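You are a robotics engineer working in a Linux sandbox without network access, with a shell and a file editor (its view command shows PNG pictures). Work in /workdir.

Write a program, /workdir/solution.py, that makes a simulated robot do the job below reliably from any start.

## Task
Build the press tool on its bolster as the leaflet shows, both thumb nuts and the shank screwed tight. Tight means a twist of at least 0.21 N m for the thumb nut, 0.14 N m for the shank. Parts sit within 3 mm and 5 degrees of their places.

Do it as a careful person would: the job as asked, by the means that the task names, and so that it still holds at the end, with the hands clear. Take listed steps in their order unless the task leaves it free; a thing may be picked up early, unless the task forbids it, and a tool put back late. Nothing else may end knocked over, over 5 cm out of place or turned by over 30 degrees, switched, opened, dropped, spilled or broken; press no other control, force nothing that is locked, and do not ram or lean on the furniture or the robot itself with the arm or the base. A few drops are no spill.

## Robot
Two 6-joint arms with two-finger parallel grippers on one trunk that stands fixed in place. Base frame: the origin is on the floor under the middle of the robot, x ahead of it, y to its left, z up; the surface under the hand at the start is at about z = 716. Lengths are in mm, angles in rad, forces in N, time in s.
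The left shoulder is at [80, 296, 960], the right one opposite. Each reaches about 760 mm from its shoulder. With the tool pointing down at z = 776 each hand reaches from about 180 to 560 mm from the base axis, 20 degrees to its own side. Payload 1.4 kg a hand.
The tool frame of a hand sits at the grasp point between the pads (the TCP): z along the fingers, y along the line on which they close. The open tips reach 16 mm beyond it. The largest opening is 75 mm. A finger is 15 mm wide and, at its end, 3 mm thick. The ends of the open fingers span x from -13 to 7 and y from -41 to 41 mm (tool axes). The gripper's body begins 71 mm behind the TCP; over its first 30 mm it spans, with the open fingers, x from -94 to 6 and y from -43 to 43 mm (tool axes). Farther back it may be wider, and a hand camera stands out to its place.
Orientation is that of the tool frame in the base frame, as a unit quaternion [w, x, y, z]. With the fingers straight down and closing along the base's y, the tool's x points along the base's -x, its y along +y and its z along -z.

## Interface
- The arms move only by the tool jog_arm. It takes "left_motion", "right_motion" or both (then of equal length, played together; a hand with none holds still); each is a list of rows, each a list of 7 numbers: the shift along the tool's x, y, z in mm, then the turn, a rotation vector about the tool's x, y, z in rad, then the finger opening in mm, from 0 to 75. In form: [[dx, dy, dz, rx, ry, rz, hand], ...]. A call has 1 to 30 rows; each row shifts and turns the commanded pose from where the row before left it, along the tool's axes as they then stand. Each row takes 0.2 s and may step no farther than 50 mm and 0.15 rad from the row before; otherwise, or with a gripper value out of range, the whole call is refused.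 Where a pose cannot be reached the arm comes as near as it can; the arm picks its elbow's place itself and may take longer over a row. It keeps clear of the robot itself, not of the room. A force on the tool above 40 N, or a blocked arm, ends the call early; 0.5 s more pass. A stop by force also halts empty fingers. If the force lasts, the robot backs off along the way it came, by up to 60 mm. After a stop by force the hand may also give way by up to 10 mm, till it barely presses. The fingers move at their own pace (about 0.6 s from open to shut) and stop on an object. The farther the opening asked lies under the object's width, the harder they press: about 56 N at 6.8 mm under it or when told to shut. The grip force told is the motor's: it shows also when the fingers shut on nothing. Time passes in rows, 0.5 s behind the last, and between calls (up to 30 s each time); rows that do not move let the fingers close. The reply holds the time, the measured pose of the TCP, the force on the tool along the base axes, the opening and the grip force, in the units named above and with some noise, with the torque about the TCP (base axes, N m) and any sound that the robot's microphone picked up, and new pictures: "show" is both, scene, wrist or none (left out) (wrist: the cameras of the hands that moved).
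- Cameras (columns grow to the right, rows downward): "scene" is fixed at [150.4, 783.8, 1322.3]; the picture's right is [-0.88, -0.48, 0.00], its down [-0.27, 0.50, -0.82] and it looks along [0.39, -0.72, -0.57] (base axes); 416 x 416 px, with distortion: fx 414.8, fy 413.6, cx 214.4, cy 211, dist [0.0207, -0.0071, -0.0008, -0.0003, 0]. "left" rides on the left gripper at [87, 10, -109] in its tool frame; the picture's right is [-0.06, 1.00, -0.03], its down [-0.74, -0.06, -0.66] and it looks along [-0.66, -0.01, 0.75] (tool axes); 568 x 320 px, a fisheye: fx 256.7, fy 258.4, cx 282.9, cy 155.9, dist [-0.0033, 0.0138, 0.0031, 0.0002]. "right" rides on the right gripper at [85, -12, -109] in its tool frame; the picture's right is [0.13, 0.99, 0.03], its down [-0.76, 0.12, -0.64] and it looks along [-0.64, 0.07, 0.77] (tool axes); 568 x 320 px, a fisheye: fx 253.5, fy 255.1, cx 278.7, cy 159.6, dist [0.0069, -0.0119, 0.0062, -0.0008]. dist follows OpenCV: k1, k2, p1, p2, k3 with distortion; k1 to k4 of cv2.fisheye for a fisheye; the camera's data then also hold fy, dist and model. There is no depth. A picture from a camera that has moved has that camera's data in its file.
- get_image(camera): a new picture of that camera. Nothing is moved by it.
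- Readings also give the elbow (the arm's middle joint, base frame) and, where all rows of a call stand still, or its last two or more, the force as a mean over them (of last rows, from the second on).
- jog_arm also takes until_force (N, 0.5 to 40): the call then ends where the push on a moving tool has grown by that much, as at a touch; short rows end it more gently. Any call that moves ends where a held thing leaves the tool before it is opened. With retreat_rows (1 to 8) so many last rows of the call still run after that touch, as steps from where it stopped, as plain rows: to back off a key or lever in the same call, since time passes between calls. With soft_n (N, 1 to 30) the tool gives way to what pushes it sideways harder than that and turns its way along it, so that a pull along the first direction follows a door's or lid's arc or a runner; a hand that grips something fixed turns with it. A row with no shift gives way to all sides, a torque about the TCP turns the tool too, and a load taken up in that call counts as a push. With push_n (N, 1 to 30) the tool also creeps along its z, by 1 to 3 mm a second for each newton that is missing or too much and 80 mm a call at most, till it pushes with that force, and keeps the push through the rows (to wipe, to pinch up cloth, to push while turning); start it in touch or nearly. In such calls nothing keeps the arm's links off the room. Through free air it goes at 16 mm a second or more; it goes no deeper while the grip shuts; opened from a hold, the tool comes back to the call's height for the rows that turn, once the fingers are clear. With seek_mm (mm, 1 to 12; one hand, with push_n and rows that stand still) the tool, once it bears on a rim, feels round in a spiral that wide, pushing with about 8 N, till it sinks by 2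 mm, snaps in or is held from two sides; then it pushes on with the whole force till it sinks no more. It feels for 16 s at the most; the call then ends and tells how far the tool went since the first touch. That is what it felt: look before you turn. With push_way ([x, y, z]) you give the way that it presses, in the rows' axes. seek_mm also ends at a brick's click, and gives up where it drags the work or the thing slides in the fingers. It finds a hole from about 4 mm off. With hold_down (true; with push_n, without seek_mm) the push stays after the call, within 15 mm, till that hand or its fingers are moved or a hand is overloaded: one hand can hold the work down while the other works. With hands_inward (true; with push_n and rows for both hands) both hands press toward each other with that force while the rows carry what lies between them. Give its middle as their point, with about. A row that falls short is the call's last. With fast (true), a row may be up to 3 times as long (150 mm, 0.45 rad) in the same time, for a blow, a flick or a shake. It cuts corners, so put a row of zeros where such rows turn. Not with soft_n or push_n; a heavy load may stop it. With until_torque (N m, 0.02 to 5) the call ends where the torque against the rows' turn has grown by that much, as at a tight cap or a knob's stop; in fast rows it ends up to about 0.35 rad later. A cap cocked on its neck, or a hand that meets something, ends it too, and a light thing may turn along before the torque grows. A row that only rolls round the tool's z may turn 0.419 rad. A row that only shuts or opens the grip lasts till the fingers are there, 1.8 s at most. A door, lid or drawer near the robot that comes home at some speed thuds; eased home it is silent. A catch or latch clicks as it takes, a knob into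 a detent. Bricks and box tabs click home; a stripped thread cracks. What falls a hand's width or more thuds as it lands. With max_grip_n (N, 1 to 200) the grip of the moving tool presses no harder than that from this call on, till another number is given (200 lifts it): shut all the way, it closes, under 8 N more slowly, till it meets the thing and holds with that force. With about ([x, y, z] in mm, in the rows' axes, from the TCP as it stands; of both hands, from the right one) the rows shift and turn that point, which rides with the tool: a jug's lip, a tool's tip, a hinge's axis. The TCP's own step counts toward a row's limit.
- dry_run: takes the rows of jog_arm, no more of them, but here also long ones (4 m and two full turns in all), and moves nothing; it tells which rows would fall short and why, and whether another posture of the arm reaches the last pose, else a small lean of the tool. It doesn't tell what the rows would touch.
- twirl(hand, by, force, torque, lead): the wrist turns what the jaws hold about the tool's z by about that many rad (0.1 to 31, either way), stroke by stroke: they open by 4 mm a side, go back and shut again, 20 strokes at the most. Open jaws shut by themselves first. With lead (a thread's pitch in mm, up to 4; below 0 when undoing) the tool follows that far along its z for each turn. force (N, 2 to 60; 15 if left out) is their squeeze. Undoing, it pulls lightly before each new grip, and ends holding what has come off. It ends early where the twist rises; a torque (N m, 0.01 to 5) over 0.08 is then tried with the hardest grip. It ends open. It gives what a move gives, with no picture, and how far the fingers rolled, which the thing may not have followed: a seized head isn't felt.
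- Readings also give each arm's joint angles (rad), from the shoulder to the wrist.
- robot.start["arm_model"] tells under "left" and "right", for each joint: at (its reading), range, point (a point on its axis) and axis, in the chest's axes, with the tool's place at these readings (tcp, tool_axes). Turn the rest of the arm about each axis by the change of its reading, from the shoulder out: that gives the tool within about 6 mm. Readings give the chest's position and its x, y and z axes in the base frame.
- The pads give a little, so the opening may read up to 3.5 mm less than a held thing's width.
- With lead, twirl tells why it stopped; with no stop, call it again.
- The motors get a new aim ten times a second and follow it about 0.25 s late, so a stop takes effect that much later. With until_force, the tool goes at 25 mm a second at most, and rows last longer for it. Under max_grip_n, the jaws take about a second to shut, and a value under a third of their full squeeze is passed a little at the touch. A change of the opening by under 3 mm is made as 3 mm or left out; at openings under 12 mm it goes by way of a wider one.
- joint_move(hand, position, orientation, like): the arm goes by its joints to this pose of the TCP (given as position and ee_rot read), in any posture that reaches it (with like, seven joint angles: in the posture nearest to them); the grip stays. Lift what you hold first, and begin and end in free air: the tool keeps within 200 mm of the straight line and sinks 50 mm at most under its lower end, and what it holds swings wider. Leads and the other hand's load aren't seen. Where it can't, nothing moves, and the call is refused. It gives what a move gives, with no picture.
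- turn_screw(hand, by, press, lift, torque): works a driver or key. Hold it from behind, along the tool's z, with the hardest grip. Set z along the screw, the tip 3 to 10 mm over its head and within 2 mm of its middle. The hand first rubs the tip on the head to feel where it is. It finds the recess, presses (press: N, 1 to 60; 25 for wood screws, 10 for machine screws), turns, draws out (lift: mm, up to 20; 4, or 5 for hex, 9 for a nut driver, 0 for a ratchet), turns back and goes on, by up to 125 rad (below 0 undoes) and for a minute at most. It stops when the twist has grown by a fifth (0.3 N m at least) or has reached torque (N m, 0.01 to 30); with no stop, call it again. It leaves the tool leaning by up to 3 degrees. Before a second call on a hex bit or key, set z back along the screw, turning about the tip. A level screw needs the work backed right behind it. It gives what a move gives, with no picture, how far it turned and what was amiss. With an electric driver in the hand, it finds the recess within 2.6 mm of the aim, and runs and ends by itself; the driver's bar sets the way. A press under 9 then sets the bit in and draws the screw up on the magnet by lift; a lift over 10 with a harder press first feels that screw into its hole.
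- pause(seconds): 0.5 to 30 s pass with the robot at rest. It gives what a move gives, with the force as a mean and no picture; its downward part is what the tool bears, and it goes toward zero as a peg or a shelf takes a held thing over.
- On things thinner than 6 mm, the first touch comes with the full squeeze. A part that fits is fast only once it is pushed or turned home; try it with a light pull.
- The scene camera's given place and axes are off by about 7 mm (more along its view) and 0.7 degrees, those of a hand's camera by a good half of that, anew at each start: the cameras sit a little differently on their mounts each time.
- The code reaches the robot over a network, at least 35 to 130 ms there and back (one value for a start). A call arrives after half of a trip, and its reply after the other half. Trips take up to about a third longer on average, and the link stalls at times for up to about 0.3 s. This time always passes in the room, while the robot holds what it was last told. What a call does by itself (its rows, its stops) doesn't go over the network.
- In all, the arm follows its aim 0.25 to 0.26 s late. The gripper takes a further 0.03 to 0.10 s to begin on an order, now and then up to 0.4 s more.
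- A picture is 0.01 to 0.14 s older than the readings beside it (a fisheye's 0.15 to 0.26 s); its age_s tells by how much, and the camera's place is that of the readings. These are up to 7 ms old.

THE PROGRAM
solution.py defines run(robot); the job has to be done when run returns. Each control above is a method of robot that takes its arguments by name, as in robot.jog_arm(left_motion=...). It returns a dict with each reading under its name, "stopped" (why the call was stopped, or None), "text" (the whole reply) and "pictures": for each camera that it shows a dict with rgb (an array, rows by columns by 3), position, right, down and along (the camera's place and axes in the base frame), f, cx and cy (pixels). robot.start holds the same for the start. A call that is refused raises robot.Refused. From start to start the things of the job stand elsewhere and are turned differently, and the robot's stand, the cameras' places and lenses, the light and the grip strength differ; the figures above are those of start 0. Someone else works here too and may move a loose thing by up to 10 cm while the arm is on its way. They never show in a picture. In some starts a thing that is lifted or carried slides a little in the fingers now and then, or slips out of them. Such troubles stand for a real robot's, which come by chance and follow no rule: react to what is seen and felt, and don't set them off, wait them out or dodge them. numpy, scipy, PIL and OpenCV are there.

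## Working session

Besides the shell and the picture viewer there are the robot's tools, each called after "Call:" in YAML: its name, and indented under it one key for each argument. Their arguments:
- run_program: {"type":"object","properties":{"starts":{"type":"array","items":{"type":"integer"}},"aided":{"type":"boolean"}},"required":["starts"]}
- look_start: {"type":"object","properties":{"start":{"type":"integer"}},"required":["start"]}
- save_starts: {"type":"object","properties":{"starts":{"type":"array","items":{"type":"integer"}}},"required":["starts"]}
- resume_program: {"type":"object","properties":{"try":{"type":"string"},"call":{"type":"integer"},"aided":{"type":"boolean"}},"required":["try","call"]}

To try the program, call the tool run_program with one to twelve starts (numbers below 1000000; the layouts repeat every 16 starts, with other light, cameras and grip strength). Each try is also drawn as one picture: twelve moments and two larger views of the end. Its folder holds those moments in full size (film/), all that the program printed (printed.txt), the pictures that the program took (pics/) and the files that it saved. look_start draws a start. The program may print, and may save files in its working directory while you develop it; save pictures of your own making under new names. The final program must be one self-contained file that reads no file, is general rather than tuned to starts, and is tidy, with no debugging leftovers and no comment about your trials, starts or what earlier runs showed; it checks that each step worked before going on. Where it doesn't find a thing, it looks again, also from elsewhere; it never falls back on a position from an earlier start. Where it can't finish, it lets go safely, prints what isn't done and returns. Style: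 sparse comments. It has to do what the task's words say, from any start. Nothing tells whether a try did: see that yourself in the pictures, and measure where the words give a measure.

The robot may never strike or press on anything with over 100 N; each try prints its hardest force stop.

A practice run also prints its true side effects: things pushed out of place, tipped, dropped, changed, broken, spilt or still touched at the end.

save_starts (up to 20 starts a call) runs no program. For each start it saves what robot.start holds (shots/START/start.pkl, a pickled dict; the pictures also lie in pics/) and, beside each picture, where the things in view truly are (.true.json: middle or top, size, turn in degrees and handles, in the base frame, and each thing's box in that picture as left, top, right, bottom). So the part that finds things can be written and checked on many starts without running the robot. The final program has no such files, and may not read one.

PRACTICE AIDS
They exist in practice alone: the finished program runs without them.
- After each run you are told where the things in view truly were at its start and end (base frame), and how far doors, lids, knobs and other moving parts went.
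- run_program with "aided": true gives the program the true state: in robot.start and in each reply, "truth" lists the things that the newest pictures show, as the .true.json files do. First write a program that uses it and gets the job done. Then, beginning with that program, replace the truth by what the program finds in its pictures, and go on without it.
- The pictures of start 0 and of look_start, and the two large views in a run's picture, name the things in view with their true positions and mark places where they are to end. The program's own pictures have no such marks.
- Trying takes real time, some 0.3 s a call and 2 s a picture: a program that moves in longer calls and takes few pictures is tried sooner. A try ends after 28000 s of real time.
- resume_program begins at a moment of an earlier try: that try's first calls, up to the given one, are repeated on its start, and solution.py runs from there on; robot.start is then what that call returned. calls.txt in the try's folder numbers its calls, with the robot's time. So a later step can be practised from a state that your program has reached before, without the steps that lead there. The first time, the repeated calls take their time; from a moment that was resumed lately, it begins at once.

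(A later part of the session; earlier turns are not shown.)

View /workdir/pics/v1.png

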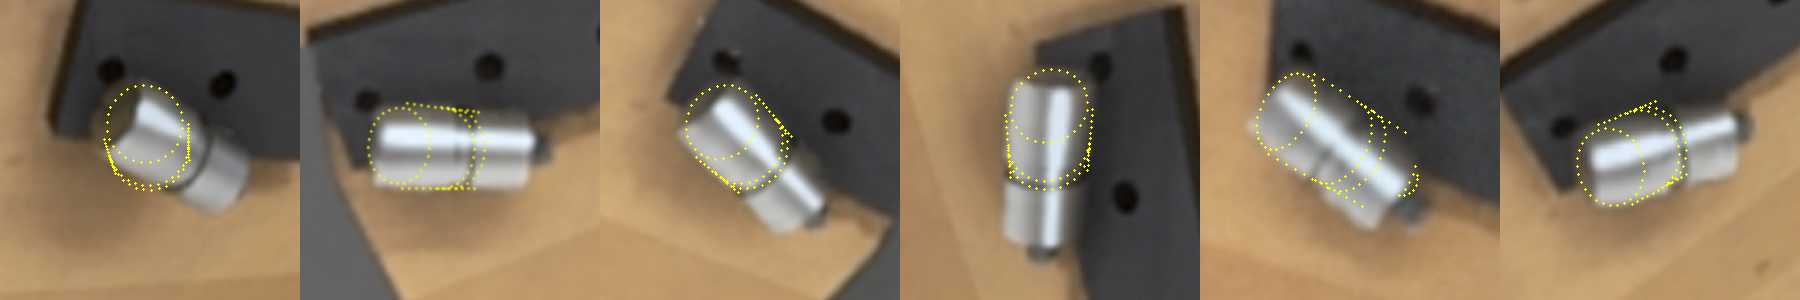

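```bash
cd /workdir && ls && wc -l src/*.py
```

```text
build.py
exp
lg
pics
runs
shots
sm
solution.py
sq
src
src_010
src_030
start0
truths.txt
   126 src/a_geom.py
   192 src/b_view.py
   153 src/c_model.py
   170 src/d_calib.py
   194 src/e_parts.py
   230 src/f_bench.py
   188 src/g_arm.py
   285 src/h_plan.py
   282 src/i_hand.py
   118 src/j_screw.py
   247 src/k_job.py
    95 src/z_dev.py
  2280 total
```

```bash
cd /workdir && cat src/c_model.py src/e_parts.py
```

```text
# ---------------------------------------------------------------- the arm's model

JOINTS = [0, 1, 3, 4, 5, 6]
MIDWAY = np.array([0, 0.5, 1.5, 1.1, 1.57, 0])
FRICTION = np.array([7, 28, 17, 13, 14, 14]) * 1e-3  # how far a joint trails its command
STIFFNESS = np.array([80, 80, 80, 10, 10, 10]) * 1e3  # N mm / rad
BENCH_HEIGHT = 720.0
TIP = 15.5
WRIST = np.array([-44, 0, -166.3])
SHOULDER_OFFSET, UPPER_ARM, FOREARM, WRIST_LINK, STRAIGHT_ELBOW = 20.0, 264.0, 252.2, 74.0, 0.24

# Rows: joint offset, give under weight, give under drive, gear error, slack, base pose, flange pose, stretch.
ERROR_MEAN = 1e-3 * np.array([[0, 10, 0, 0, 0, 0], [0, 0, 1, 6.9, 3.2, 0], [-0.4, -1.9, -0.8, -1.1, -1.1, -1.1],
                              [0, 12, 7, 4, 3.5, -2], [2.2, 0, 0, 2.3, 2, 2.1], [0, 0, -3e3, 0, -17, 0],
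                              [0, 0, 0, 1.4, -2.9, 0], [-7, 0, 0, 0, 0, 0]])
ERROR_SPREAD = 1e-3 * np.array([[25, 20, 20, 50, 35, 50], [0.1, 1.5, 2.5, 3, 2.5, 0.1], [0.3] * 6, [3, 8, 8, 6, 5, 2],
                                [0.6] * 6, [10e3, 8e3, 12e3, 10, 10, 1], [3e3, 3e3, 5e3, 8, 8, 8], [16, 2, 2, 3, 4, 2]])

# A finger's outline as its camera sees it, with y counted from the pad.
FINGER_OUTLINE = np.array([[-40.8, 0, -34.3], [-8.3, 0, 14.5], [4.8, 0, 15.1], [7.3, 1.85, 12.0],
                           [7.3, 6.6, -14.8], [6.9, 19.2, -44.0], [8.5, 22.8, -57.3]])
FINGER = [[(x, y, TIP) for x in (-8.5, 6) for y in (0, 2.5)] + [(x, y, -15) for x in (-28, 7) for y in (0, 7)],
          [(x, y, -15) for x in (-28, 7) for y in (0, 7)]
          + [(7, 20, -44), (-48, 14, -44), *corners((-62, 8), (0, 23), (-58, -71))],
          corners((-94, -60), (0, 12), (-58, -71))]
HAND_BALLS = np.array([[-44, 0, -150], [-60, 0, -95], [-20, 0, -70], [-5, 0, -15], [30, 0, -120], [85, 0, -120]])
BALL_RADII = np.array([45] * 24 + [45, 50, 45, 28, 25, 28])
FINGERS = {side: [Solid(np.array(points) * [1, side, 1]) for points in FINGER] for side in (1, -1)}


def camera_pose(picture):
    return frame(picture["position"], rot(rotvec(np.array([picture[k] for k in ("right", "down", "along")]).T)))


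class ArmModel:
    """Where the tool is read to be, and where it truly is, for given motor angles."""

    def __init__(self, side, start):
        given = start["arm_model"][side]
        chest = np.array(start["chest position"]) - BENCH_HEIGHT * Z
        self.side = side
        self.zero = np.array(given["at"])[JOINTS]
        self.limits = np.array(given["range"])[JOINTS].T
        self.pivots = np.array(given["point"])[JOINTS] + chest
        self.axes = unit(np.array(given["axis"])[JOINTS])
        self.home = frame(given["tcp"] + chest, rot(rotvec(np.array(given["tool_axes"]).T)))
        self.mount = inv(self.home) @ frame(-BENCH_HEIGHT * Z) @ camera_pose(start["pictures"][side])
        self.base = self.pivots[0] * [1, 1, 0]
        self.error = ERROR_MEAN.copy()
        self.error_cov = np.diag(ERROR_SPREAD.ravel() ** 2)
        self.bias = np.zeros(6)
        self.white = np.ones(3)
        eye = self.mount[:3, 3]
        self.housing = [Solid(corners((-94, 10), (-43, 43), (-66, -101))),
                        Solid(corners((-90, -10), (-34, 34), (-101, -200)))]
        self.camera = [Solid(corners((-14, 14), (-14, 14), (-28, 0))).at(self.mount),
                       Solid(corners((-12, eye[0] + 8), (eye[1] - 8, eye[1] + 8), (eye[2] - 22, eye[2] - 3)))]

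    def chain(self, q):
        """The tool's pose as read, its Jacobian and the joints' places."""
        R, t = np.eye(3), np.zeros(3)
        axes, pivots = np.empty((2, 6, 3))
        for i, (axis, pivot, angle) in enumerate(zip(self.axes, self.pivots, q - self.zero)):
            axes[i], pivots[i] = R @ axis, R @ pivot + t
            R = R @ rot(axis * angle)
            t = pivots[i] - R @ pivot
        T = frame(t, R) @ self.home
        return T, np.vstack([cross(axes, T[:3, 3] - pivots).T, axes.T]), pivots

    def weight(self, q):
        """The torque that the arm's own weight puts on each joint, in N m."""
        T, J, pivots = self.chain(q)
        centres = np.vstack([(pivots[1:4] + pivots[2:5]) / 2, pivots[5] + 30 * T[:3, 2]])
        borne = np.array([1.5, 1.0, 0.5, 1.1]) * (np.array([1, 2, 3, 5]) >= np.arange(6)[:, None])
        levers = borne @ centres - borne.sum(1)[:, None] * pivots
        return 9.81e-3 * (cross(levers, -Z) * J[3:].T).sum(1)

    def error_terms(self, q, lead):
        weight = self.weight(q)
        slack = np.tanh((weight - 1e-3 * STIFFNESS * lead) / 0.12)
        return np.array([np.ones(6), weight, lead / FRICTION, q - MIDWAY, slack])

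    def true_pose(self, q, lead=0.0, slopes=False):
        """The tool's true pose; lead is how far the joints' commands are ahead of them."""
        terms = self.error_terms(q, lead)
        T, J, pivots = self.chain(q + (self.error[:5] * terms).sum(0))
        base, flange, stretch = self.error[5:]
        by_stretch = np.kron(np.eye(6, 3), (T[:3, 3] - self.base - 300 * X)[:2])
        T = nudged(T, base[:3] + by_stretch[:3] @ stretch, base[3:], pivots[0]) @ frame(flange[:3], rot(flange[3:]))
        if not slopes:
            return nudged(T, self.bias[:3], self.bias[3:])
        by_base = np.eye(6)
        by_base[:3, 3:] = cross(np.eye(3), T[:3, 3] - pivots[0]).T
        return T, np.hstack([*(J * term for term in terms), by_base, np.kron(np.eye(2), T[:3, :3]), by_stretch])

    def postures(self, T):
        """Rough joint angles for any number of tool poses, in closed form."""
        T = nudged(np.eye(4), -self.error[5, :3], -self.error[5, 3:], self.pivots[0]) @ T
        wrist = T[..., :3, :3] @ (WRIST - self.error[6, :3]) + T[..., :3, 3] - self.base
        out, way = unit(wrist * [1, 1, 0]), self.axes[0, 2]
        across = np.einsum("...i,...ij->j...", cross(Z, out), T[..., :3, :3])
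        pitch = np.arctan2((out * T[..., :3, 2]).sum(-1), T[..., 2, 2]) % (2 * np.pi)
        span = (wrist[..., 2] - self.pivots[1, 2] + 1j * (norm(wrist[..., :2]) - SHOULDER_OFFSET)
                - WRIST_LINK * np.exp(1j * pitch))
        bend = np.arccos(((abs(span) ** 2 - UPPER_ARM ** 2 - FOREARM ** 2) / (2 * UPPER_ARM * FOREARM)).clip(-1, 1))
        shoulder, elbow = np.angle(span / (UPPER_ARM + FOREARM * np.exp(1j * bend))), bend + STRAIGHT_ELBOW
        return np.stack([way * np.arctan2(out[..., 1], out[..., 0]), shoulder, elbow, pitch - shoulder - elbow,
                         np.arccos(way * across[2].clip(-1, 1)), way * np.arctan2(*across[:2])], -1) - self.error[0]

    def solve(self, T, lead=0.0):
        """Motor angles that truly put the tool at T."""
        q, scale = self.postures(T), np.array([1, 1, 1, 250, 250, 250])
        for _ in range(15):
            q[2] = max(q[2], STRAIGHT_ELBOW + 0.1)
            miss, J = offset(self.true_pose(q, lead), T) * scale, self.chain(q)[1] * scale[:, None]
            if norm(miss) < 0.05:
                return q
            q += solve(J.T @ J + 4 * np.eye(6), J.T @ miss).clip(-0.3, 0.3)
        raise Trouble(f"the {self.side} arm cannot reach that far")

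    def leeway(self, q):
        """How far the nearest joint is from its limit, or the elbow from nearly straight."""
        return np.minimum(np.minimum(q - self.limits[0], self.limits[1] - q).min(-1), q[..., 2] - STRAIGHT_ELBOW - 0.22)

    def hand(self, gap):
        return [solid.at(frame(side * gap / 2 * Y)) for side in (1, -1) for solid in FINGERS[side]] + self.housing

    def balls(self, q):
        """Centres of balls that cover the arm and its hand."""
        T, _, pivots = self.chain(q)
        return np.vstack([*np.linspace(pivots[1:5], pivots[2:6], 6), carry(T, HAND_BALLS)])

    def fit_mount(self, pictures):
        """Corrects the camera's place and colour cast by the fingers in (picture, opening) pairs."""
        def outline(gap, x):
            ends = [(FINGER_OUTLINE + (gap + 0.6 + x[6]) / 2 * Y) * [1, side, 1] for side in (1, -1)]
            lines = [segment(a, b, 2.2) for e in ends for a, b in list(zip(e, e[1:]))[0 if gap > 30 else 2:]]
            points, tangents = (np.vstack(column) for column in zip(*lines))
            return carry(nudged(np.eye(4), x[:3], x[3:6], self.mount[:3, 3]), points), tangents

        views = [(View(picture, self.mount), gap) for picture, gap in pictures]
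        x, _, share = fit_outlines(
            lambda x: [(view, *outline(gap, x), lambda y, gap=gap: outline(gap, y)[0]) for view, gap in views],
            [4, 3, 4, 0.005, 0.005, 0.005, 0.3], (14, 10, 7, 5, 3, 2, 2, 1.5))
        if share > 0.55:
            self.mount = inv(nudged(np.eye(4), x[:3], x[3:6], self.mount[:3, 3])) @ self.mount
        face = corners([7], (-12, -9, 9, 12), (-40, -45, -50))
        grey = np.median([view.sample(view.pixels(face + np.sign(face) * gap / 2 * Y)[None])
                          for view, gap in ((View(p, self.mount), gap) for p, gap in pictures)], (1, 2)).sum(0)
        self.white = grey / grey.mean()
        return share > 0.55


# ---------------------------------------------------------------- the parts

def row(*items):
    """(x, diameter, bottom, top) items, mirrored along a plate's middle line."""
    return [(side * x, 0, *rest) for x, *rest in items for side in ((1, -1) if x else (1,))]


# Sizes hold for a set of size 1. The first block or round is the piece that has the colour.
Kind = namedtuple("Kind", "count colour blocks rounds bores bevel", defaults=[0.0])
DOWEL_X, PILLAR_X, PUNCH_X = 38, 68, 19
RACK_SLOTS = [("dowel", -78), ("dowel", -26), ("pillar", 26), ("pillar", 78)]
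RACK_ROW, RACK_FLOOR = 28, 4
KINDS = {
    "bolster": Kind(1, "grey", [(184, 90, 0, 22)], [], row((PILLAR_X, 16.4, 4, 22), (DOWEL_X, 10.4, 4, 22))),
    "punch plate": Kind(1, "blue", [(176, 48, 0, 14)], row((DOWEL_X, 7.8, 14, 48)),
                        row((PILLAR_X, 23.6, 0, 14), (PUNCH_X, 8.2, 0, 14), (0, 12.2, 0, 14)), 0.8),
    "die plate": Kind(1, "grey", [(104, 48, 0, 14)], [],
                      row((DOWEL_X, 10.6, 0, 14), (PUNCH_X, 8.5, 0, 14), (0, 12.5, 0, 14))),
    "stripper plate": Kind(1, "red", [(104, 48, 0, 10)], [],
                           row((DOWEL_X, 10.6, 0, 10), (PUNCH_X, 9.5, 0, 10), (0, 13.5, 0, 10))),
    "head plate": Kind(1, "black", [(100, 48, 0, 12)], [], row((DOWEL_X, 8.9, 0, 12), (0, 10.1, 0, 12))),
    "spring": Kind(2, "green", [], row((0, 27, 0, 44)), row((0, 18.8, 0, 43)), 1.5),
    "bush": Kind(2, "gold", [], row((0, 22.6, 5.5, 19.5), (0, 17.5, 19.5, 24), (0, 30.2, 0, 5.5)), row((0, 16.2, 0, 24)), 0.7),
    "spacer": Kind(2, "gold", [], row((0, 22, 0, 10)), row((0, 10.6, 0, 10)), 0.8),
    "thumb nut": Kind(2, "grey", [], row((0, 27.5, 4.8, 15.6), (0, 18.5, 0, 4.8)), row((0, 8.9, 0, 15.6)), 0.8),
    "thin punch": Kind(2, "black", [], row((0, 13.8, 38, 48), (0, 7.8, 0, 38)), []),
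    "thick punch": Kind(1, "black", [], row((0, 17.8, 38, 48), (0, 11.8, 0, 38)), []),
    "shank": Kind(1, "grey", [], row((0, 24.8, 10, 54.2), (0, 24.7, 26, 32), (0, 9.3, 0, 10)), [], (1.4, 0, 0.7)),
    "dowel": Kind(2, "grey", [], row((0, 9.8, 0, 58)), [], 1.0),
    "pillar": Kind(2, "grey", [], row((0, 15.8, 0, 100)), [], 1.0),
    "rack": Kind(1, "wood", [(204, 100, 0, 24)], [],
                 [(x, side * RACK_ROW, bore, RACK_FLOOR, 24)
                  for side, bores in ((1, (12, 10, 14, 10)), (-1, (12, 12, 18, 18)))
                  for (_, x), bore in zip(RACK_SLOTS, bores)]),
}


class Shape:
    """A part's form, standing on z = 0, made of blocks (length, width, bottom, top) and
    of rounds and bores (x, y, diameter, bottom, top)."""

    def __init__(self, kind, size):
        self.blocks = np.reshape(kind.blocks, (-1, 4)) * size
        self.rounds = np.reshape(kind.rounds, (-1, 5)) * size
        self.bores = np.reshape(kind.bores, (-1, 5)) * size
        self.solids, lines, skin = [], [], []
        for length, width, *levels in self.blocks:
            ends = corners((-length / 2, length / 2), (-width / 2, width / 2), levels)
            self.solids.append(Solid(ends))
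            lines += [segment(a, b, 4) for a, b in itertools.combinations(ends, 2) if (a != b).sum() == 1]
            skin.append(corners(*(np.linspace(-a / 2, a / 2, int(a / 5)) for a in (length, width)), levels[1:]))
        for x, y, diameter, *levels in self.rounds:
            rim = spokes(16) * diameter / 2 + [x, y, 0]
            self.solids.append(Solid(np.vstack([rim + z * Z for z in levels])))
            skin += [rim + z * Z for z in np.linspace(*levels, int(np.ptp(levels) / 7 + 2))]
        circles = [(x, y, diameter, z) for x, y, diameter, *levels in self.bores for z in levels]
        inset = 0.5 if len(self.bores) == 1 else 1.0
        for (x, y, diameter, bottom, top), bevel in zip(self.rounds, np.resize(kind.bevel, len(self.rounds))):
            circles += [(x, y, diameter - bevel, bottom + bevel / 2),
                        (x, y, diameter - 2 * inset * bevel, top - (1 - inset) * bevel)]
        for x, y, diameter, z in circles:
            out = spokes(int(8 + diameter))
            lines.append((out * diameter / 2 + [x, y, z], cross(Z, out)))
        self.points, self.tangents = (np.vstack(column) for column in zip(*lines))
        self.skin = np.vstack(skin + [self.points] * len(self.blocks))
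        self.height = self.points[:, 2].max()
        self.round = not len(self.blocks)
        self.width = self.rounds[0, 2] if self.round else self.blocks[0, 1]
        self.volume = (sum(length * width * (top - bottom) for length, width, bottom, top in self.blocks)
                       + sum(sign * np.pi / 4 * diameter ** 2 * (top - bottom)
                             for sign, items in ((1, self.rounds), (-1, self.bores)) for *_, diameter, bottom, top in items))

    def outline(self, eye):
        """Points on the edges that show from eye, and their directions."""
        lines = [(self.points, self.tangents)]
        for x, y, diameter, bottom, top in self.rounds:
            to_eye = eye[:2] - [x, y]
            for sign in (1, -1):
                side = spokes(1, heading(to_eye) + sign * np.arccos(min(1, diameter / 2 / norm(to_eye))))[0]
                lines.append(segment(*(side * diameter / 2 + [x, y, z] for z in (bottom, top)), 3.5))
        points, tangents = (np.vstack(column) for column in zip(*lines))
        shown = ~np.any([solid.hides(eye, points + 0.8 * unit(eye - points), -0.05) for solid in self.solids], 0)
        return points[shown], tangents[shown]

    @cached_property
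    def rests(self):
        """The poses in which it can lie on the bench: upright, on its side and upside down."""
        hull = Solid(np.vstack([solid.points for solid in self.solids]))
        sides = hull.planes[abs(hull.planes[:, 2]) < 0.5]
        side = sides[np.argmax(sides[:, :3] @ hull.centre + sides[:, 3]), :3]
        down = np.array([norm(side[:2]), 0, side[2]]) if self.round else side
        turns = np.eye(3), rot(unit(cross(down, -Z)) * np.arccos(-down[2])), rot(np.pi * X)
        return [frame([*-(R @ hull.centre)[:2], -(hull.points @ R[2]).min()], R) for R in turns]


class Part:
    def __init__(self, name, shape, T):
        self.name, self.shape, self.colour = name, shape, KINDS[name].colour
        self.cue = "gleam" if self.colour == "gold" else self.colour
        self.put(T)

    def put(self, T):
        self.T = T
        self.solids = [solid.at(T) for solid in self.shape.solids]
        self.skin = carry(T, self.shape.skin)
        self.centre = carry(T, self.shape.height / 2 * Z)
        self.lying = self.shape.round and abs(T[2, 2]) < 0.8

    def at(self, T):
        return Part(self.name, self.shape, T)

    def distance(self, points):
        return np.min([solid.distance(points) for solid in self.solids], 0)

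    def gap_to(self, other):
        if norm(self.centre - other.centre) > 240:
            return np.inf
        return min(self.distance(other.skin).min(), other.distance(self.skin).min())

    def outline(self, view, others):
        points, tangents = self.shape.outline(carry(inv(self.T), view.eye))
        points, tangents = carry(self.T, points), tangents @ self.T[:3, :3].T
        seen = view.sees(points + 0.8 * unit(view.eye - points), [s for p in others if p is not self for s in p.solids])
        return points[seen], tangents[seen]

    def rims(self, view, others):
        """The outline without the edges that run along the part's axis."""
        points, tangents = self.outline(view, others)
        across = abs(tangents @ self.T[:3, 2]) < 0.9
        return points[across], tangents[across]

    def tint(self, view, others):
        """The share of its coloured piece that shows in that colour."""
        solid = self.solids[0]
        points = self.skin[abs(solid.distance(self.skin)) < 0.5] * 0.92 + 0.08 * solid.centre
        seen = view.sees(points + 2.5 * unit(view.eye - points), [s for p in others if p is not self for s in p.solids])
        return view.shows(self.colour, view.pixels(points[seen])[None]).mean() if seen.sum() > 3 else 0.0

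    def coloured(self, points):
        """Which of the points, seen from above, are on its coloured top; and that top's height."""
        level = self.solids[0].points[:, 2].max() - 1.5
        local = carry(inv(self.T), points * [1, 1, 0] + level * Z)
        on_top = self.shape.solids[0].distance(local) < 0
        for x, y, diameter, *_ in self.shape.bores:
            on_top &= norm(local[..., :2] - [x, y]) > diameter / 2
        return on_top, level


def move_all(parts, motion):
    for part in parts:
        part.put(motion @ part.T)


def joint_outline(parts, view, others):
    return [np.vstack(column) for column in zip(*(part.outline(view, {*parts, *others}) for part in parts))]


def best_shift(parts, views, others, radius, step=2.0):
    """The level shift within radius at which parts agree best with the pictures, and how well."""
    steps = np.arange(-int(radius / step), int(radius / step) + 1) * step
    shifts, total, count = corners(steps, steps, [0]), np.zeros(len(steps) ** 2), 10
    for view in views:
        points, tangents = joint_outline(parts, view, others)
        total, count = total + view.agreement(points, tangents, shifts), count + len(points)
    best = np.argmax(total - 0.7 * norm(shifts))
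    return total[best] / count, shifts[best]


def fit_pose(parts, views, others, spread, axes=None, reaches=(3, 2, 1.5, 1.5)):
    """Moves parts as one onto the pictures' edges; spread is for shifts, turns (along axes) and size.

    Returns the correction, its covariance and the share of the outline that fits.
    """
    axes = frame(parts[0].T[:3, 3]) if axes is None else axes
    poses = [part.T for part in parts]

    def motion(x):
        return axes @ frame(x[:3], rot(x[3:6])) @ inv(axes)

    def outlines(x):
        for part, T in zip(parts, poses):
            part.put(motion(x) @ T)
        for view in views:
            points, tangents = joint_outline(parts, view, others)
            local = carry(inv(motion(x) @ axes), points)
            model = partial(lambda local, y: carry(motion(y) @ axes, local * (1 + y[6])), local)
            yield view, model(x), tangents, model

    x, covariance, share = fit_outlines(outlines, np.maximum(np.append(spread, 0)[:7], 1e-5), reaches)
    for part, T in zip(parts, poses):
        part.put(motion(x) @ T)
    return x, covariance, share
```

```bash
cd /workdir && cat src/f_bench.py
```

```text
# ---------------------------------------------------------------- what is on the bench

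CELL = 3.0
CELLS = np.dstack(np.meshgrid(np.arange(90, 870, CELL), np.arange(-690, 690, CELL), [0], indexing="ij"))
ON_BENCH = [2, 2, 0, 0, 0, 0.06]
ANYHOW = [2, 2, 2, 0.08, 0.08, 0.08]
LEANS = [(0, 0), (1, 0), (0.5, 0.2), (0.5, -0.2), (0.9, 0.4), (0.9, -0.4)]  # share of a ledge's height, and slope
LYING_TURNS = np.add.outer([0, np.pi], np.linspace(-0.36, 0.36, 9)).ravel()
LEAFLET_LEAN = 0.44


def cells_of(points):
    return tuple(((points - CELLS[0, 0])[..., :2] / CELL).round().astype(int).clip(0, np.array(CELLS.shape[:2]) - 1).T)


def poll(shots, colour, points):
    """The share of the pictures that show a colour at each point."""
    votes, voices = 0.0, 0.03
    for shot in shots:
        pixels, rays = shot.pixels(points), shot.eye - points
        weight = shot.sample(pixels, shot.open_pixels) * (norm(rays) < 620) * abs(rays[..., 2]) * 250 ** 2 / norm(rays) ** 3
        votes, voices = votes + weight * shot.shows(colour, pixels), voices + weight
    return (votes / voices).astype(np.float32)


def likeness(part, shots, yaws, ground=CELLS):
    """For each yaw and cell, how far the colours suggest that the part lies there."""
    steps = np.arange(-int(norm(part.skin[:, :2]).max() / CELL) - 5, 0) * CELL
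    steps = np.concatenate([steps, [0], -steps[::-1]])
    around = corners(steps, steps, [0]).reshape(len(steps), -1, 3)
    votes = poll(shots, part.cue, ground + part.coloured(around)[1] * Z)
    shadow = Solid(np.vstack([part.solids[0].points * [1, 1, 0] + z * Z for z in (-1, 1)]))
    maps = []
    for yaw in yaws:
        inner, outer = part.coloured(around @ rot(yaw * Z))[0], abs(shadow.distance(around @ rot(yaw * Z)) - 11) < 4
        maps.append(cv2.filter2D(votes, -1, inner / max(inner.sum(), 1) - outer / outer.sum()))
    return np.array(maps)


def peaks(heights, count, least):
    heights = blur(heights.astype(np.float32), 0.6)
    rows, cols = np.nonzero((heights == cv2.dilate(heights, np.ones((9, 9)))) & (heights > least))
    return sorted(zip(rows, cols), key=lambda cell: -heights[cell])[:count]


def nearest_views(shots, point, count=6):
    framing = [shot for shot in shots if shot.sees(point + 15 * spokes(4)).any() and norm(shot.eye - point) < 620]
    return sorted(framing, key=lambda shot: norm(shot.eye - point))[:count]


class Bench:
    """The knots, the leaflet and the parts, as far as they are known."""

    def __init__(self, shots):
        self.marks = calibrate(shots)
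        self.parts, self.built, self.missed = [], [], []
        self.resize(0.97)
        self.leaflet = self.find_leaflet(shots)
        patches = ndimage.label(ndimage.binary_opening(poll(shots, "wood", CELLS) > 0.5, np.ones((7, 7))))[0]
        wood = cv2.findNonZero((patches == 1 + np.bincount(patches.ravel())[1:].argmax()).astype(np.uint8))
        top = cv2.fillConvexPoly(np.zeros(patches.shape, np.uint8), cv2.convexHull(wood), 1)
        self.margin = ndimage.distance_transform_edt(top) * CELL
        plates = [part for name in list(KINDS)[:5] for _, part in self.candidates(name, shots)[:1]]
        fits = [fit_pose([part], nearest_views(shots, part.centre, 8), [], ON_BENCH + [0.04], reaches=(4, 3, 2, 1.5, 1.5))
                for part in plates]
        self.resize(self.size * (1 + np.median([x[6] for x, _, share in fits if share > 0.7] or [0])))

    def resize(self, size):
        self.size = size
        self.shapes = {name: Shape(kind, size) for name, kind in KINDS.items()}

    def new(self, name, T):
        return Part(name, self.shapes[name], T)

    def named(self, name):
        return [part for part in self.parts if part.name == name]

    def missing(self):
        return [name for name, kind in KINDS.items() if len(self.named(name)) < kind.count]

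    def loose(self, part):
        return self.group(part)[0].name not in ("bolster", "rack")

    def forget(self, part):
        self.parts.remove(part)
        self.missed.append(part)

    def doubts(self, part):
        """How often such a part has been missed at this place."""
        return sum(p.name == part.name and norm(p.centre - part.centre) < 6 for p in self.missed)

    def find_leaflet(self, shots):
        """A wedge behind the straight edge where bench wood meets leaning paper."""
        paper, wood = poll(shots, "grey", CELLS), poll(shots, "wood", CELLS)
        shape = Shape(Kind(1, "grey", [(40, 330, 0, 2)], [], []), 1.0).solids[0]
        steps = np.arange(-60, 61) * CELL
        around = corners(steps, steps, [1]).reshape(len(steps), -1, 3)
        best = -1.0, None
        for yaw in np.arange(-0.6, 0.6, 0.025):
            behind, before = (shape.distance(around @ rot(yaw * Z) + d * X) < 0 for d in (-20, 20))
            merit = (cv2.filter2D(paper - wood, -1, behind / behind.sum(), borderType=cv2.BORDER_CONSTANT)
                     + cv2.filter2D(wood, -1, before / before.sum(), borderType=cv2.BORDER_CONSTANT)) - CELLS[..., 0] / 2000
            if merit.max() > best[0]:
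                best = merit.max(), frame(CELLS.reshape(-1, 3)[merit.argmax()], rot(yaw * Z))
        face = best[1] @ frame(R=rot(LEAFLET_LEAN * Y))
        across = np.arange(-360, 361, CELL)
        strip = carry(face, corners([0], across, range(6, 40, 3))).reshape(len(across), -1, 3)
        gain = np.cumsum((poll(shots, "grey", strip) - poll(shots, "wood", strip) * 0.7 - 0.1).mean(1))
        ends = across[gain[across < -165].argmin()] - 8, across[across > 165][gain[across > 165].argmax()] + 8
        return Solid(np.vstack([carry(face, corners([-3], ends, (0, 340))), carry(best[1], corners([190], ends, [0]))]))

    def evidence(self, part, views):
        """How surely pictures show the part where it is thought to be; None if it is out of sight."""
        others = [p for p in self.parts if p is not part]
        grid = corners(*(np.linspace(a.min(), a.max(), 12)[1:-1] for a in part.solids[0].points.T[:2]), [0])
        on_top, level = part.coloured(grid)
        spots, votes = grid[on_top] + level * Z, []
        for view in views:
            seen = view.sees(spots, [solid for p in others for solid in p.solids])
            if seen.sum() > 0.4 * len(seen):
                votes.append(view.shows(part.colour, view.pixels(spots[seen])[None]).mean())
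        return best_shift([part], views, others, 0)[0] * min(1.0, 0.3 + np.mean(votes)) if votes else None

    def settle(self, parts, views, radius, turns=(0,), ledge=0.0):
        """Moves parts as one to where they show best, within radius, by one of the turns, and maybe onto a ledge."""
        others, centre = [p for p in self.parts if p not in parts], parts[0].solids[0].centre
        steps = 32 * np.arange(-(radius // 32), radius // 32 + 1)
        motions = [nudged(np.eye(4), jump, turn * Z, centre)
                   @ nudged(np.eye(4), lift * ledge * Z, slope * cross(Z, parts[0].T[:3, 2]), centre)
                   for jump in corners(steps, steps, [0]) for turn in turns for lift, slope in (LEANS if ledge else LEANS[:1])]
        tried = [best_shift([p.at(motion @ p.T) for p in parts], views, others, min(radius, 16)) for motion in motions]
        k = np.argmax([merit for merit, _ in tried])
        move_all(parts, frame(tried[k][1]) @ motions[k])
        return fit_pose(parts, views, others, ANYHOW if ledge else ON_BENCH, frame(parts[0].centre))[2]

    def group(self, part):
        """The part with all that moves along with it, the carrier first."""
        racks = [[rack] + [p for p in self.parts if p.shape.round and rack.distance(p.T[:3, 3]) < 0]
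                 for rack in self.named("rack")]
        return next(list(parts) for parts in (self.built, *racks, [part]) if part in parts)

    def align(self, shot, parts, spread):
        """Moves the shot so that it shows the parts where they are thought to be; returns how well they fit."""
        before = parts[0].T
        x, _, share = fit_pose(parts, [shot], self.parts, spread)
        motion = before @ inv(parts[0].T)
        move_all(parts, motion)
        if share > 0.4:
            shot.move(motion)
        note("  align", len(parts), x[:6] * [1, 1, 1, 1e3, 1e3, 1e3], share)
        return share

    def register(self, shot, slack=1.0):
        """Finds where a picture was taken from, by the knots and the large parts around."""
        count = locate(shot, self.marks, slack)
        note("  look", count, shot.wobble * [1, 1, 1, 1e3, 1e3, 1e3])
        large = [p for p in self.parts if not p.shape.round and p not in (shot.arm.held, shot.arm.partner.held)
                 and norm(p.centre - shot.eye) < 400 and shot.sees(p.skin).mean() > 0.15]
        if large:
            large.sort(key=lambda p: norm(p.centre - shot.tool[:3, 3]))
            if self.align(shot, large, WOBBLE * (1 if count >= 5 else 2)) < 0.6 and count < 6:
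                merit, shift = best_shift(large, [shot], self.parts, 16)
                note("!! coarse", merit, shift)
                if merit > 0.25:
                    shot.move(frame(-shift))
                    self.align(shot, large, 4 * WOBBLE)
        return shot

    def ground(self):
        """The cells, raised onto the plates and the rack."""
        ground = CELLS.copy()
        for block in (part.solids[0] for part in self.parts if not part.shape.round):
            under = block.distance(CELLS + block.centre[2] * Z) < 0
            ground[under, 2] = ground[under, 2].clip(block.points[:, 2].max())
        return ground

    def candidates(self, name, shots, any_face=False):
        """(evidence, part) for the places where such a part may lie, the likeliest first."""
        shape, ground, found = self.shapes[name], self.ground(), []
        faces = [(1, 1.4), (0, 0.9), (2, 0.9)] if name == "shank" else [(0, 1.0), (1, 0.9), (2, 0.8)]
        for face, odds in faces[:3 if any_face else 1]:
            rest = shape.rests[face]
            on_end = abs(rest[2, 2]) > 0.9
            yaws = [0.0] if shape.round and on_end else np.arange(0, np.pi * (2 - on_end), 0.2 if shape.round else 0.06)
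            turns = [0] if len(yaws) == 1 else [-0.03, 0, 0.03] if on_end else LYING_TURNS
            maps = likeness(self.new(name, rest), shots, yaws, ground if shape.round else CELLS)
            heights = maps.max(0) * (self.margin > 4)
            for cell in peaks(heights, 5 + 7 * (len(yaws) == 1), 0.15):
                part = self.new(name, frame(CELLS[cell], rot(yaws[maps[:, cell[0], cell[1]].argmax()] * Z)) @ rest)
                views = nearest_views(shots, part.centre)
                ledge = ground[..., 2][cells_of(part.skin)].max() * shape.round
                if views and self.vacant(part.at(nudged(part.T, ledge * Z)), 6):
                    self.settle([part], views, 6, turns, ledge)
                    weight = (1 if on_end else heights[cell] / heights.max()) * odds * 0.7 ** self.doubts(part)
                    found.append((weight * (self.evidence(part, views) or 0.0), part))
        return sorted(found, key=lambda entry: -entry[0])

    def vacant(self, part, overlap=2.5):
        return self.leaflet.distance(part.centre) > 0 and all(part.gap_to(other) > -overlap for other in self.parts)

    def find_rack(self, shots):
        """The rack shows by the bright tops of the pins that stand in it."""
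        slots = [(name, np.array([x, -RACK_ROW, RACK_FLOOR]) * self.size) for name, x in RACK_SLOTS]
        tops = {name: cv2.dilate(likeness(self.new(name, frame(p * Z)), shots, [0.0])[0], np.ones((3, 3)))
                for name, p in slots[1:3]}
        yaws = np.arange(0, 2 * np.pi, 0.04)
        maps = np.array([sum(np.roll(tops[name].clip(0, 0.6), -(rot(yaw * Z) @ p / CELL).round().astype(int)[:2], (0, 1))
                             for name, p in slots) for yaw in yaws])
        for cell in peaks(maps.max(0) * (self.margin > 35), 12, 0.5):
            T = frame(CELLS[cell], rot(yaws[maps[:, cell[0], cell[1]].argmax()] * Z))
            parts = [self.new("rack", T)] + [self.new(name, T @ frame(p)) for name, p in slots]
            if self.settle(parts, nearest_views(shots, T[:3, 3] + 40 * Z, 8), 6, (-0.04, 0, 0.04)) > 0.55:
                self.parts += parts
                return

    def find(self, shots, least, any_face):
        """Adds the missing parts for which the shots give at least this much evidence."""
        if "rack" in self.missing():
            self.find_rack(shots)
        for large in (True, False):
            views = [shot.without(self.parts) for shot in shots]
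            found = [entry for name in self.missing() if name != "rack" and self.shapes[name].round != large
                     for entry in self.candidates(name, views, any_face)]
            for evidence, part in sorted(found, key=lambda entry: -entry[0]):
                ok = evidence > least and part.name in self.missing() and self.vacant(part)
                note("cand", part.name, round(evidence, 2), part.centre.round(), ok, self.vacant(part))
                if ok:
                    self.parts.append(part)
```

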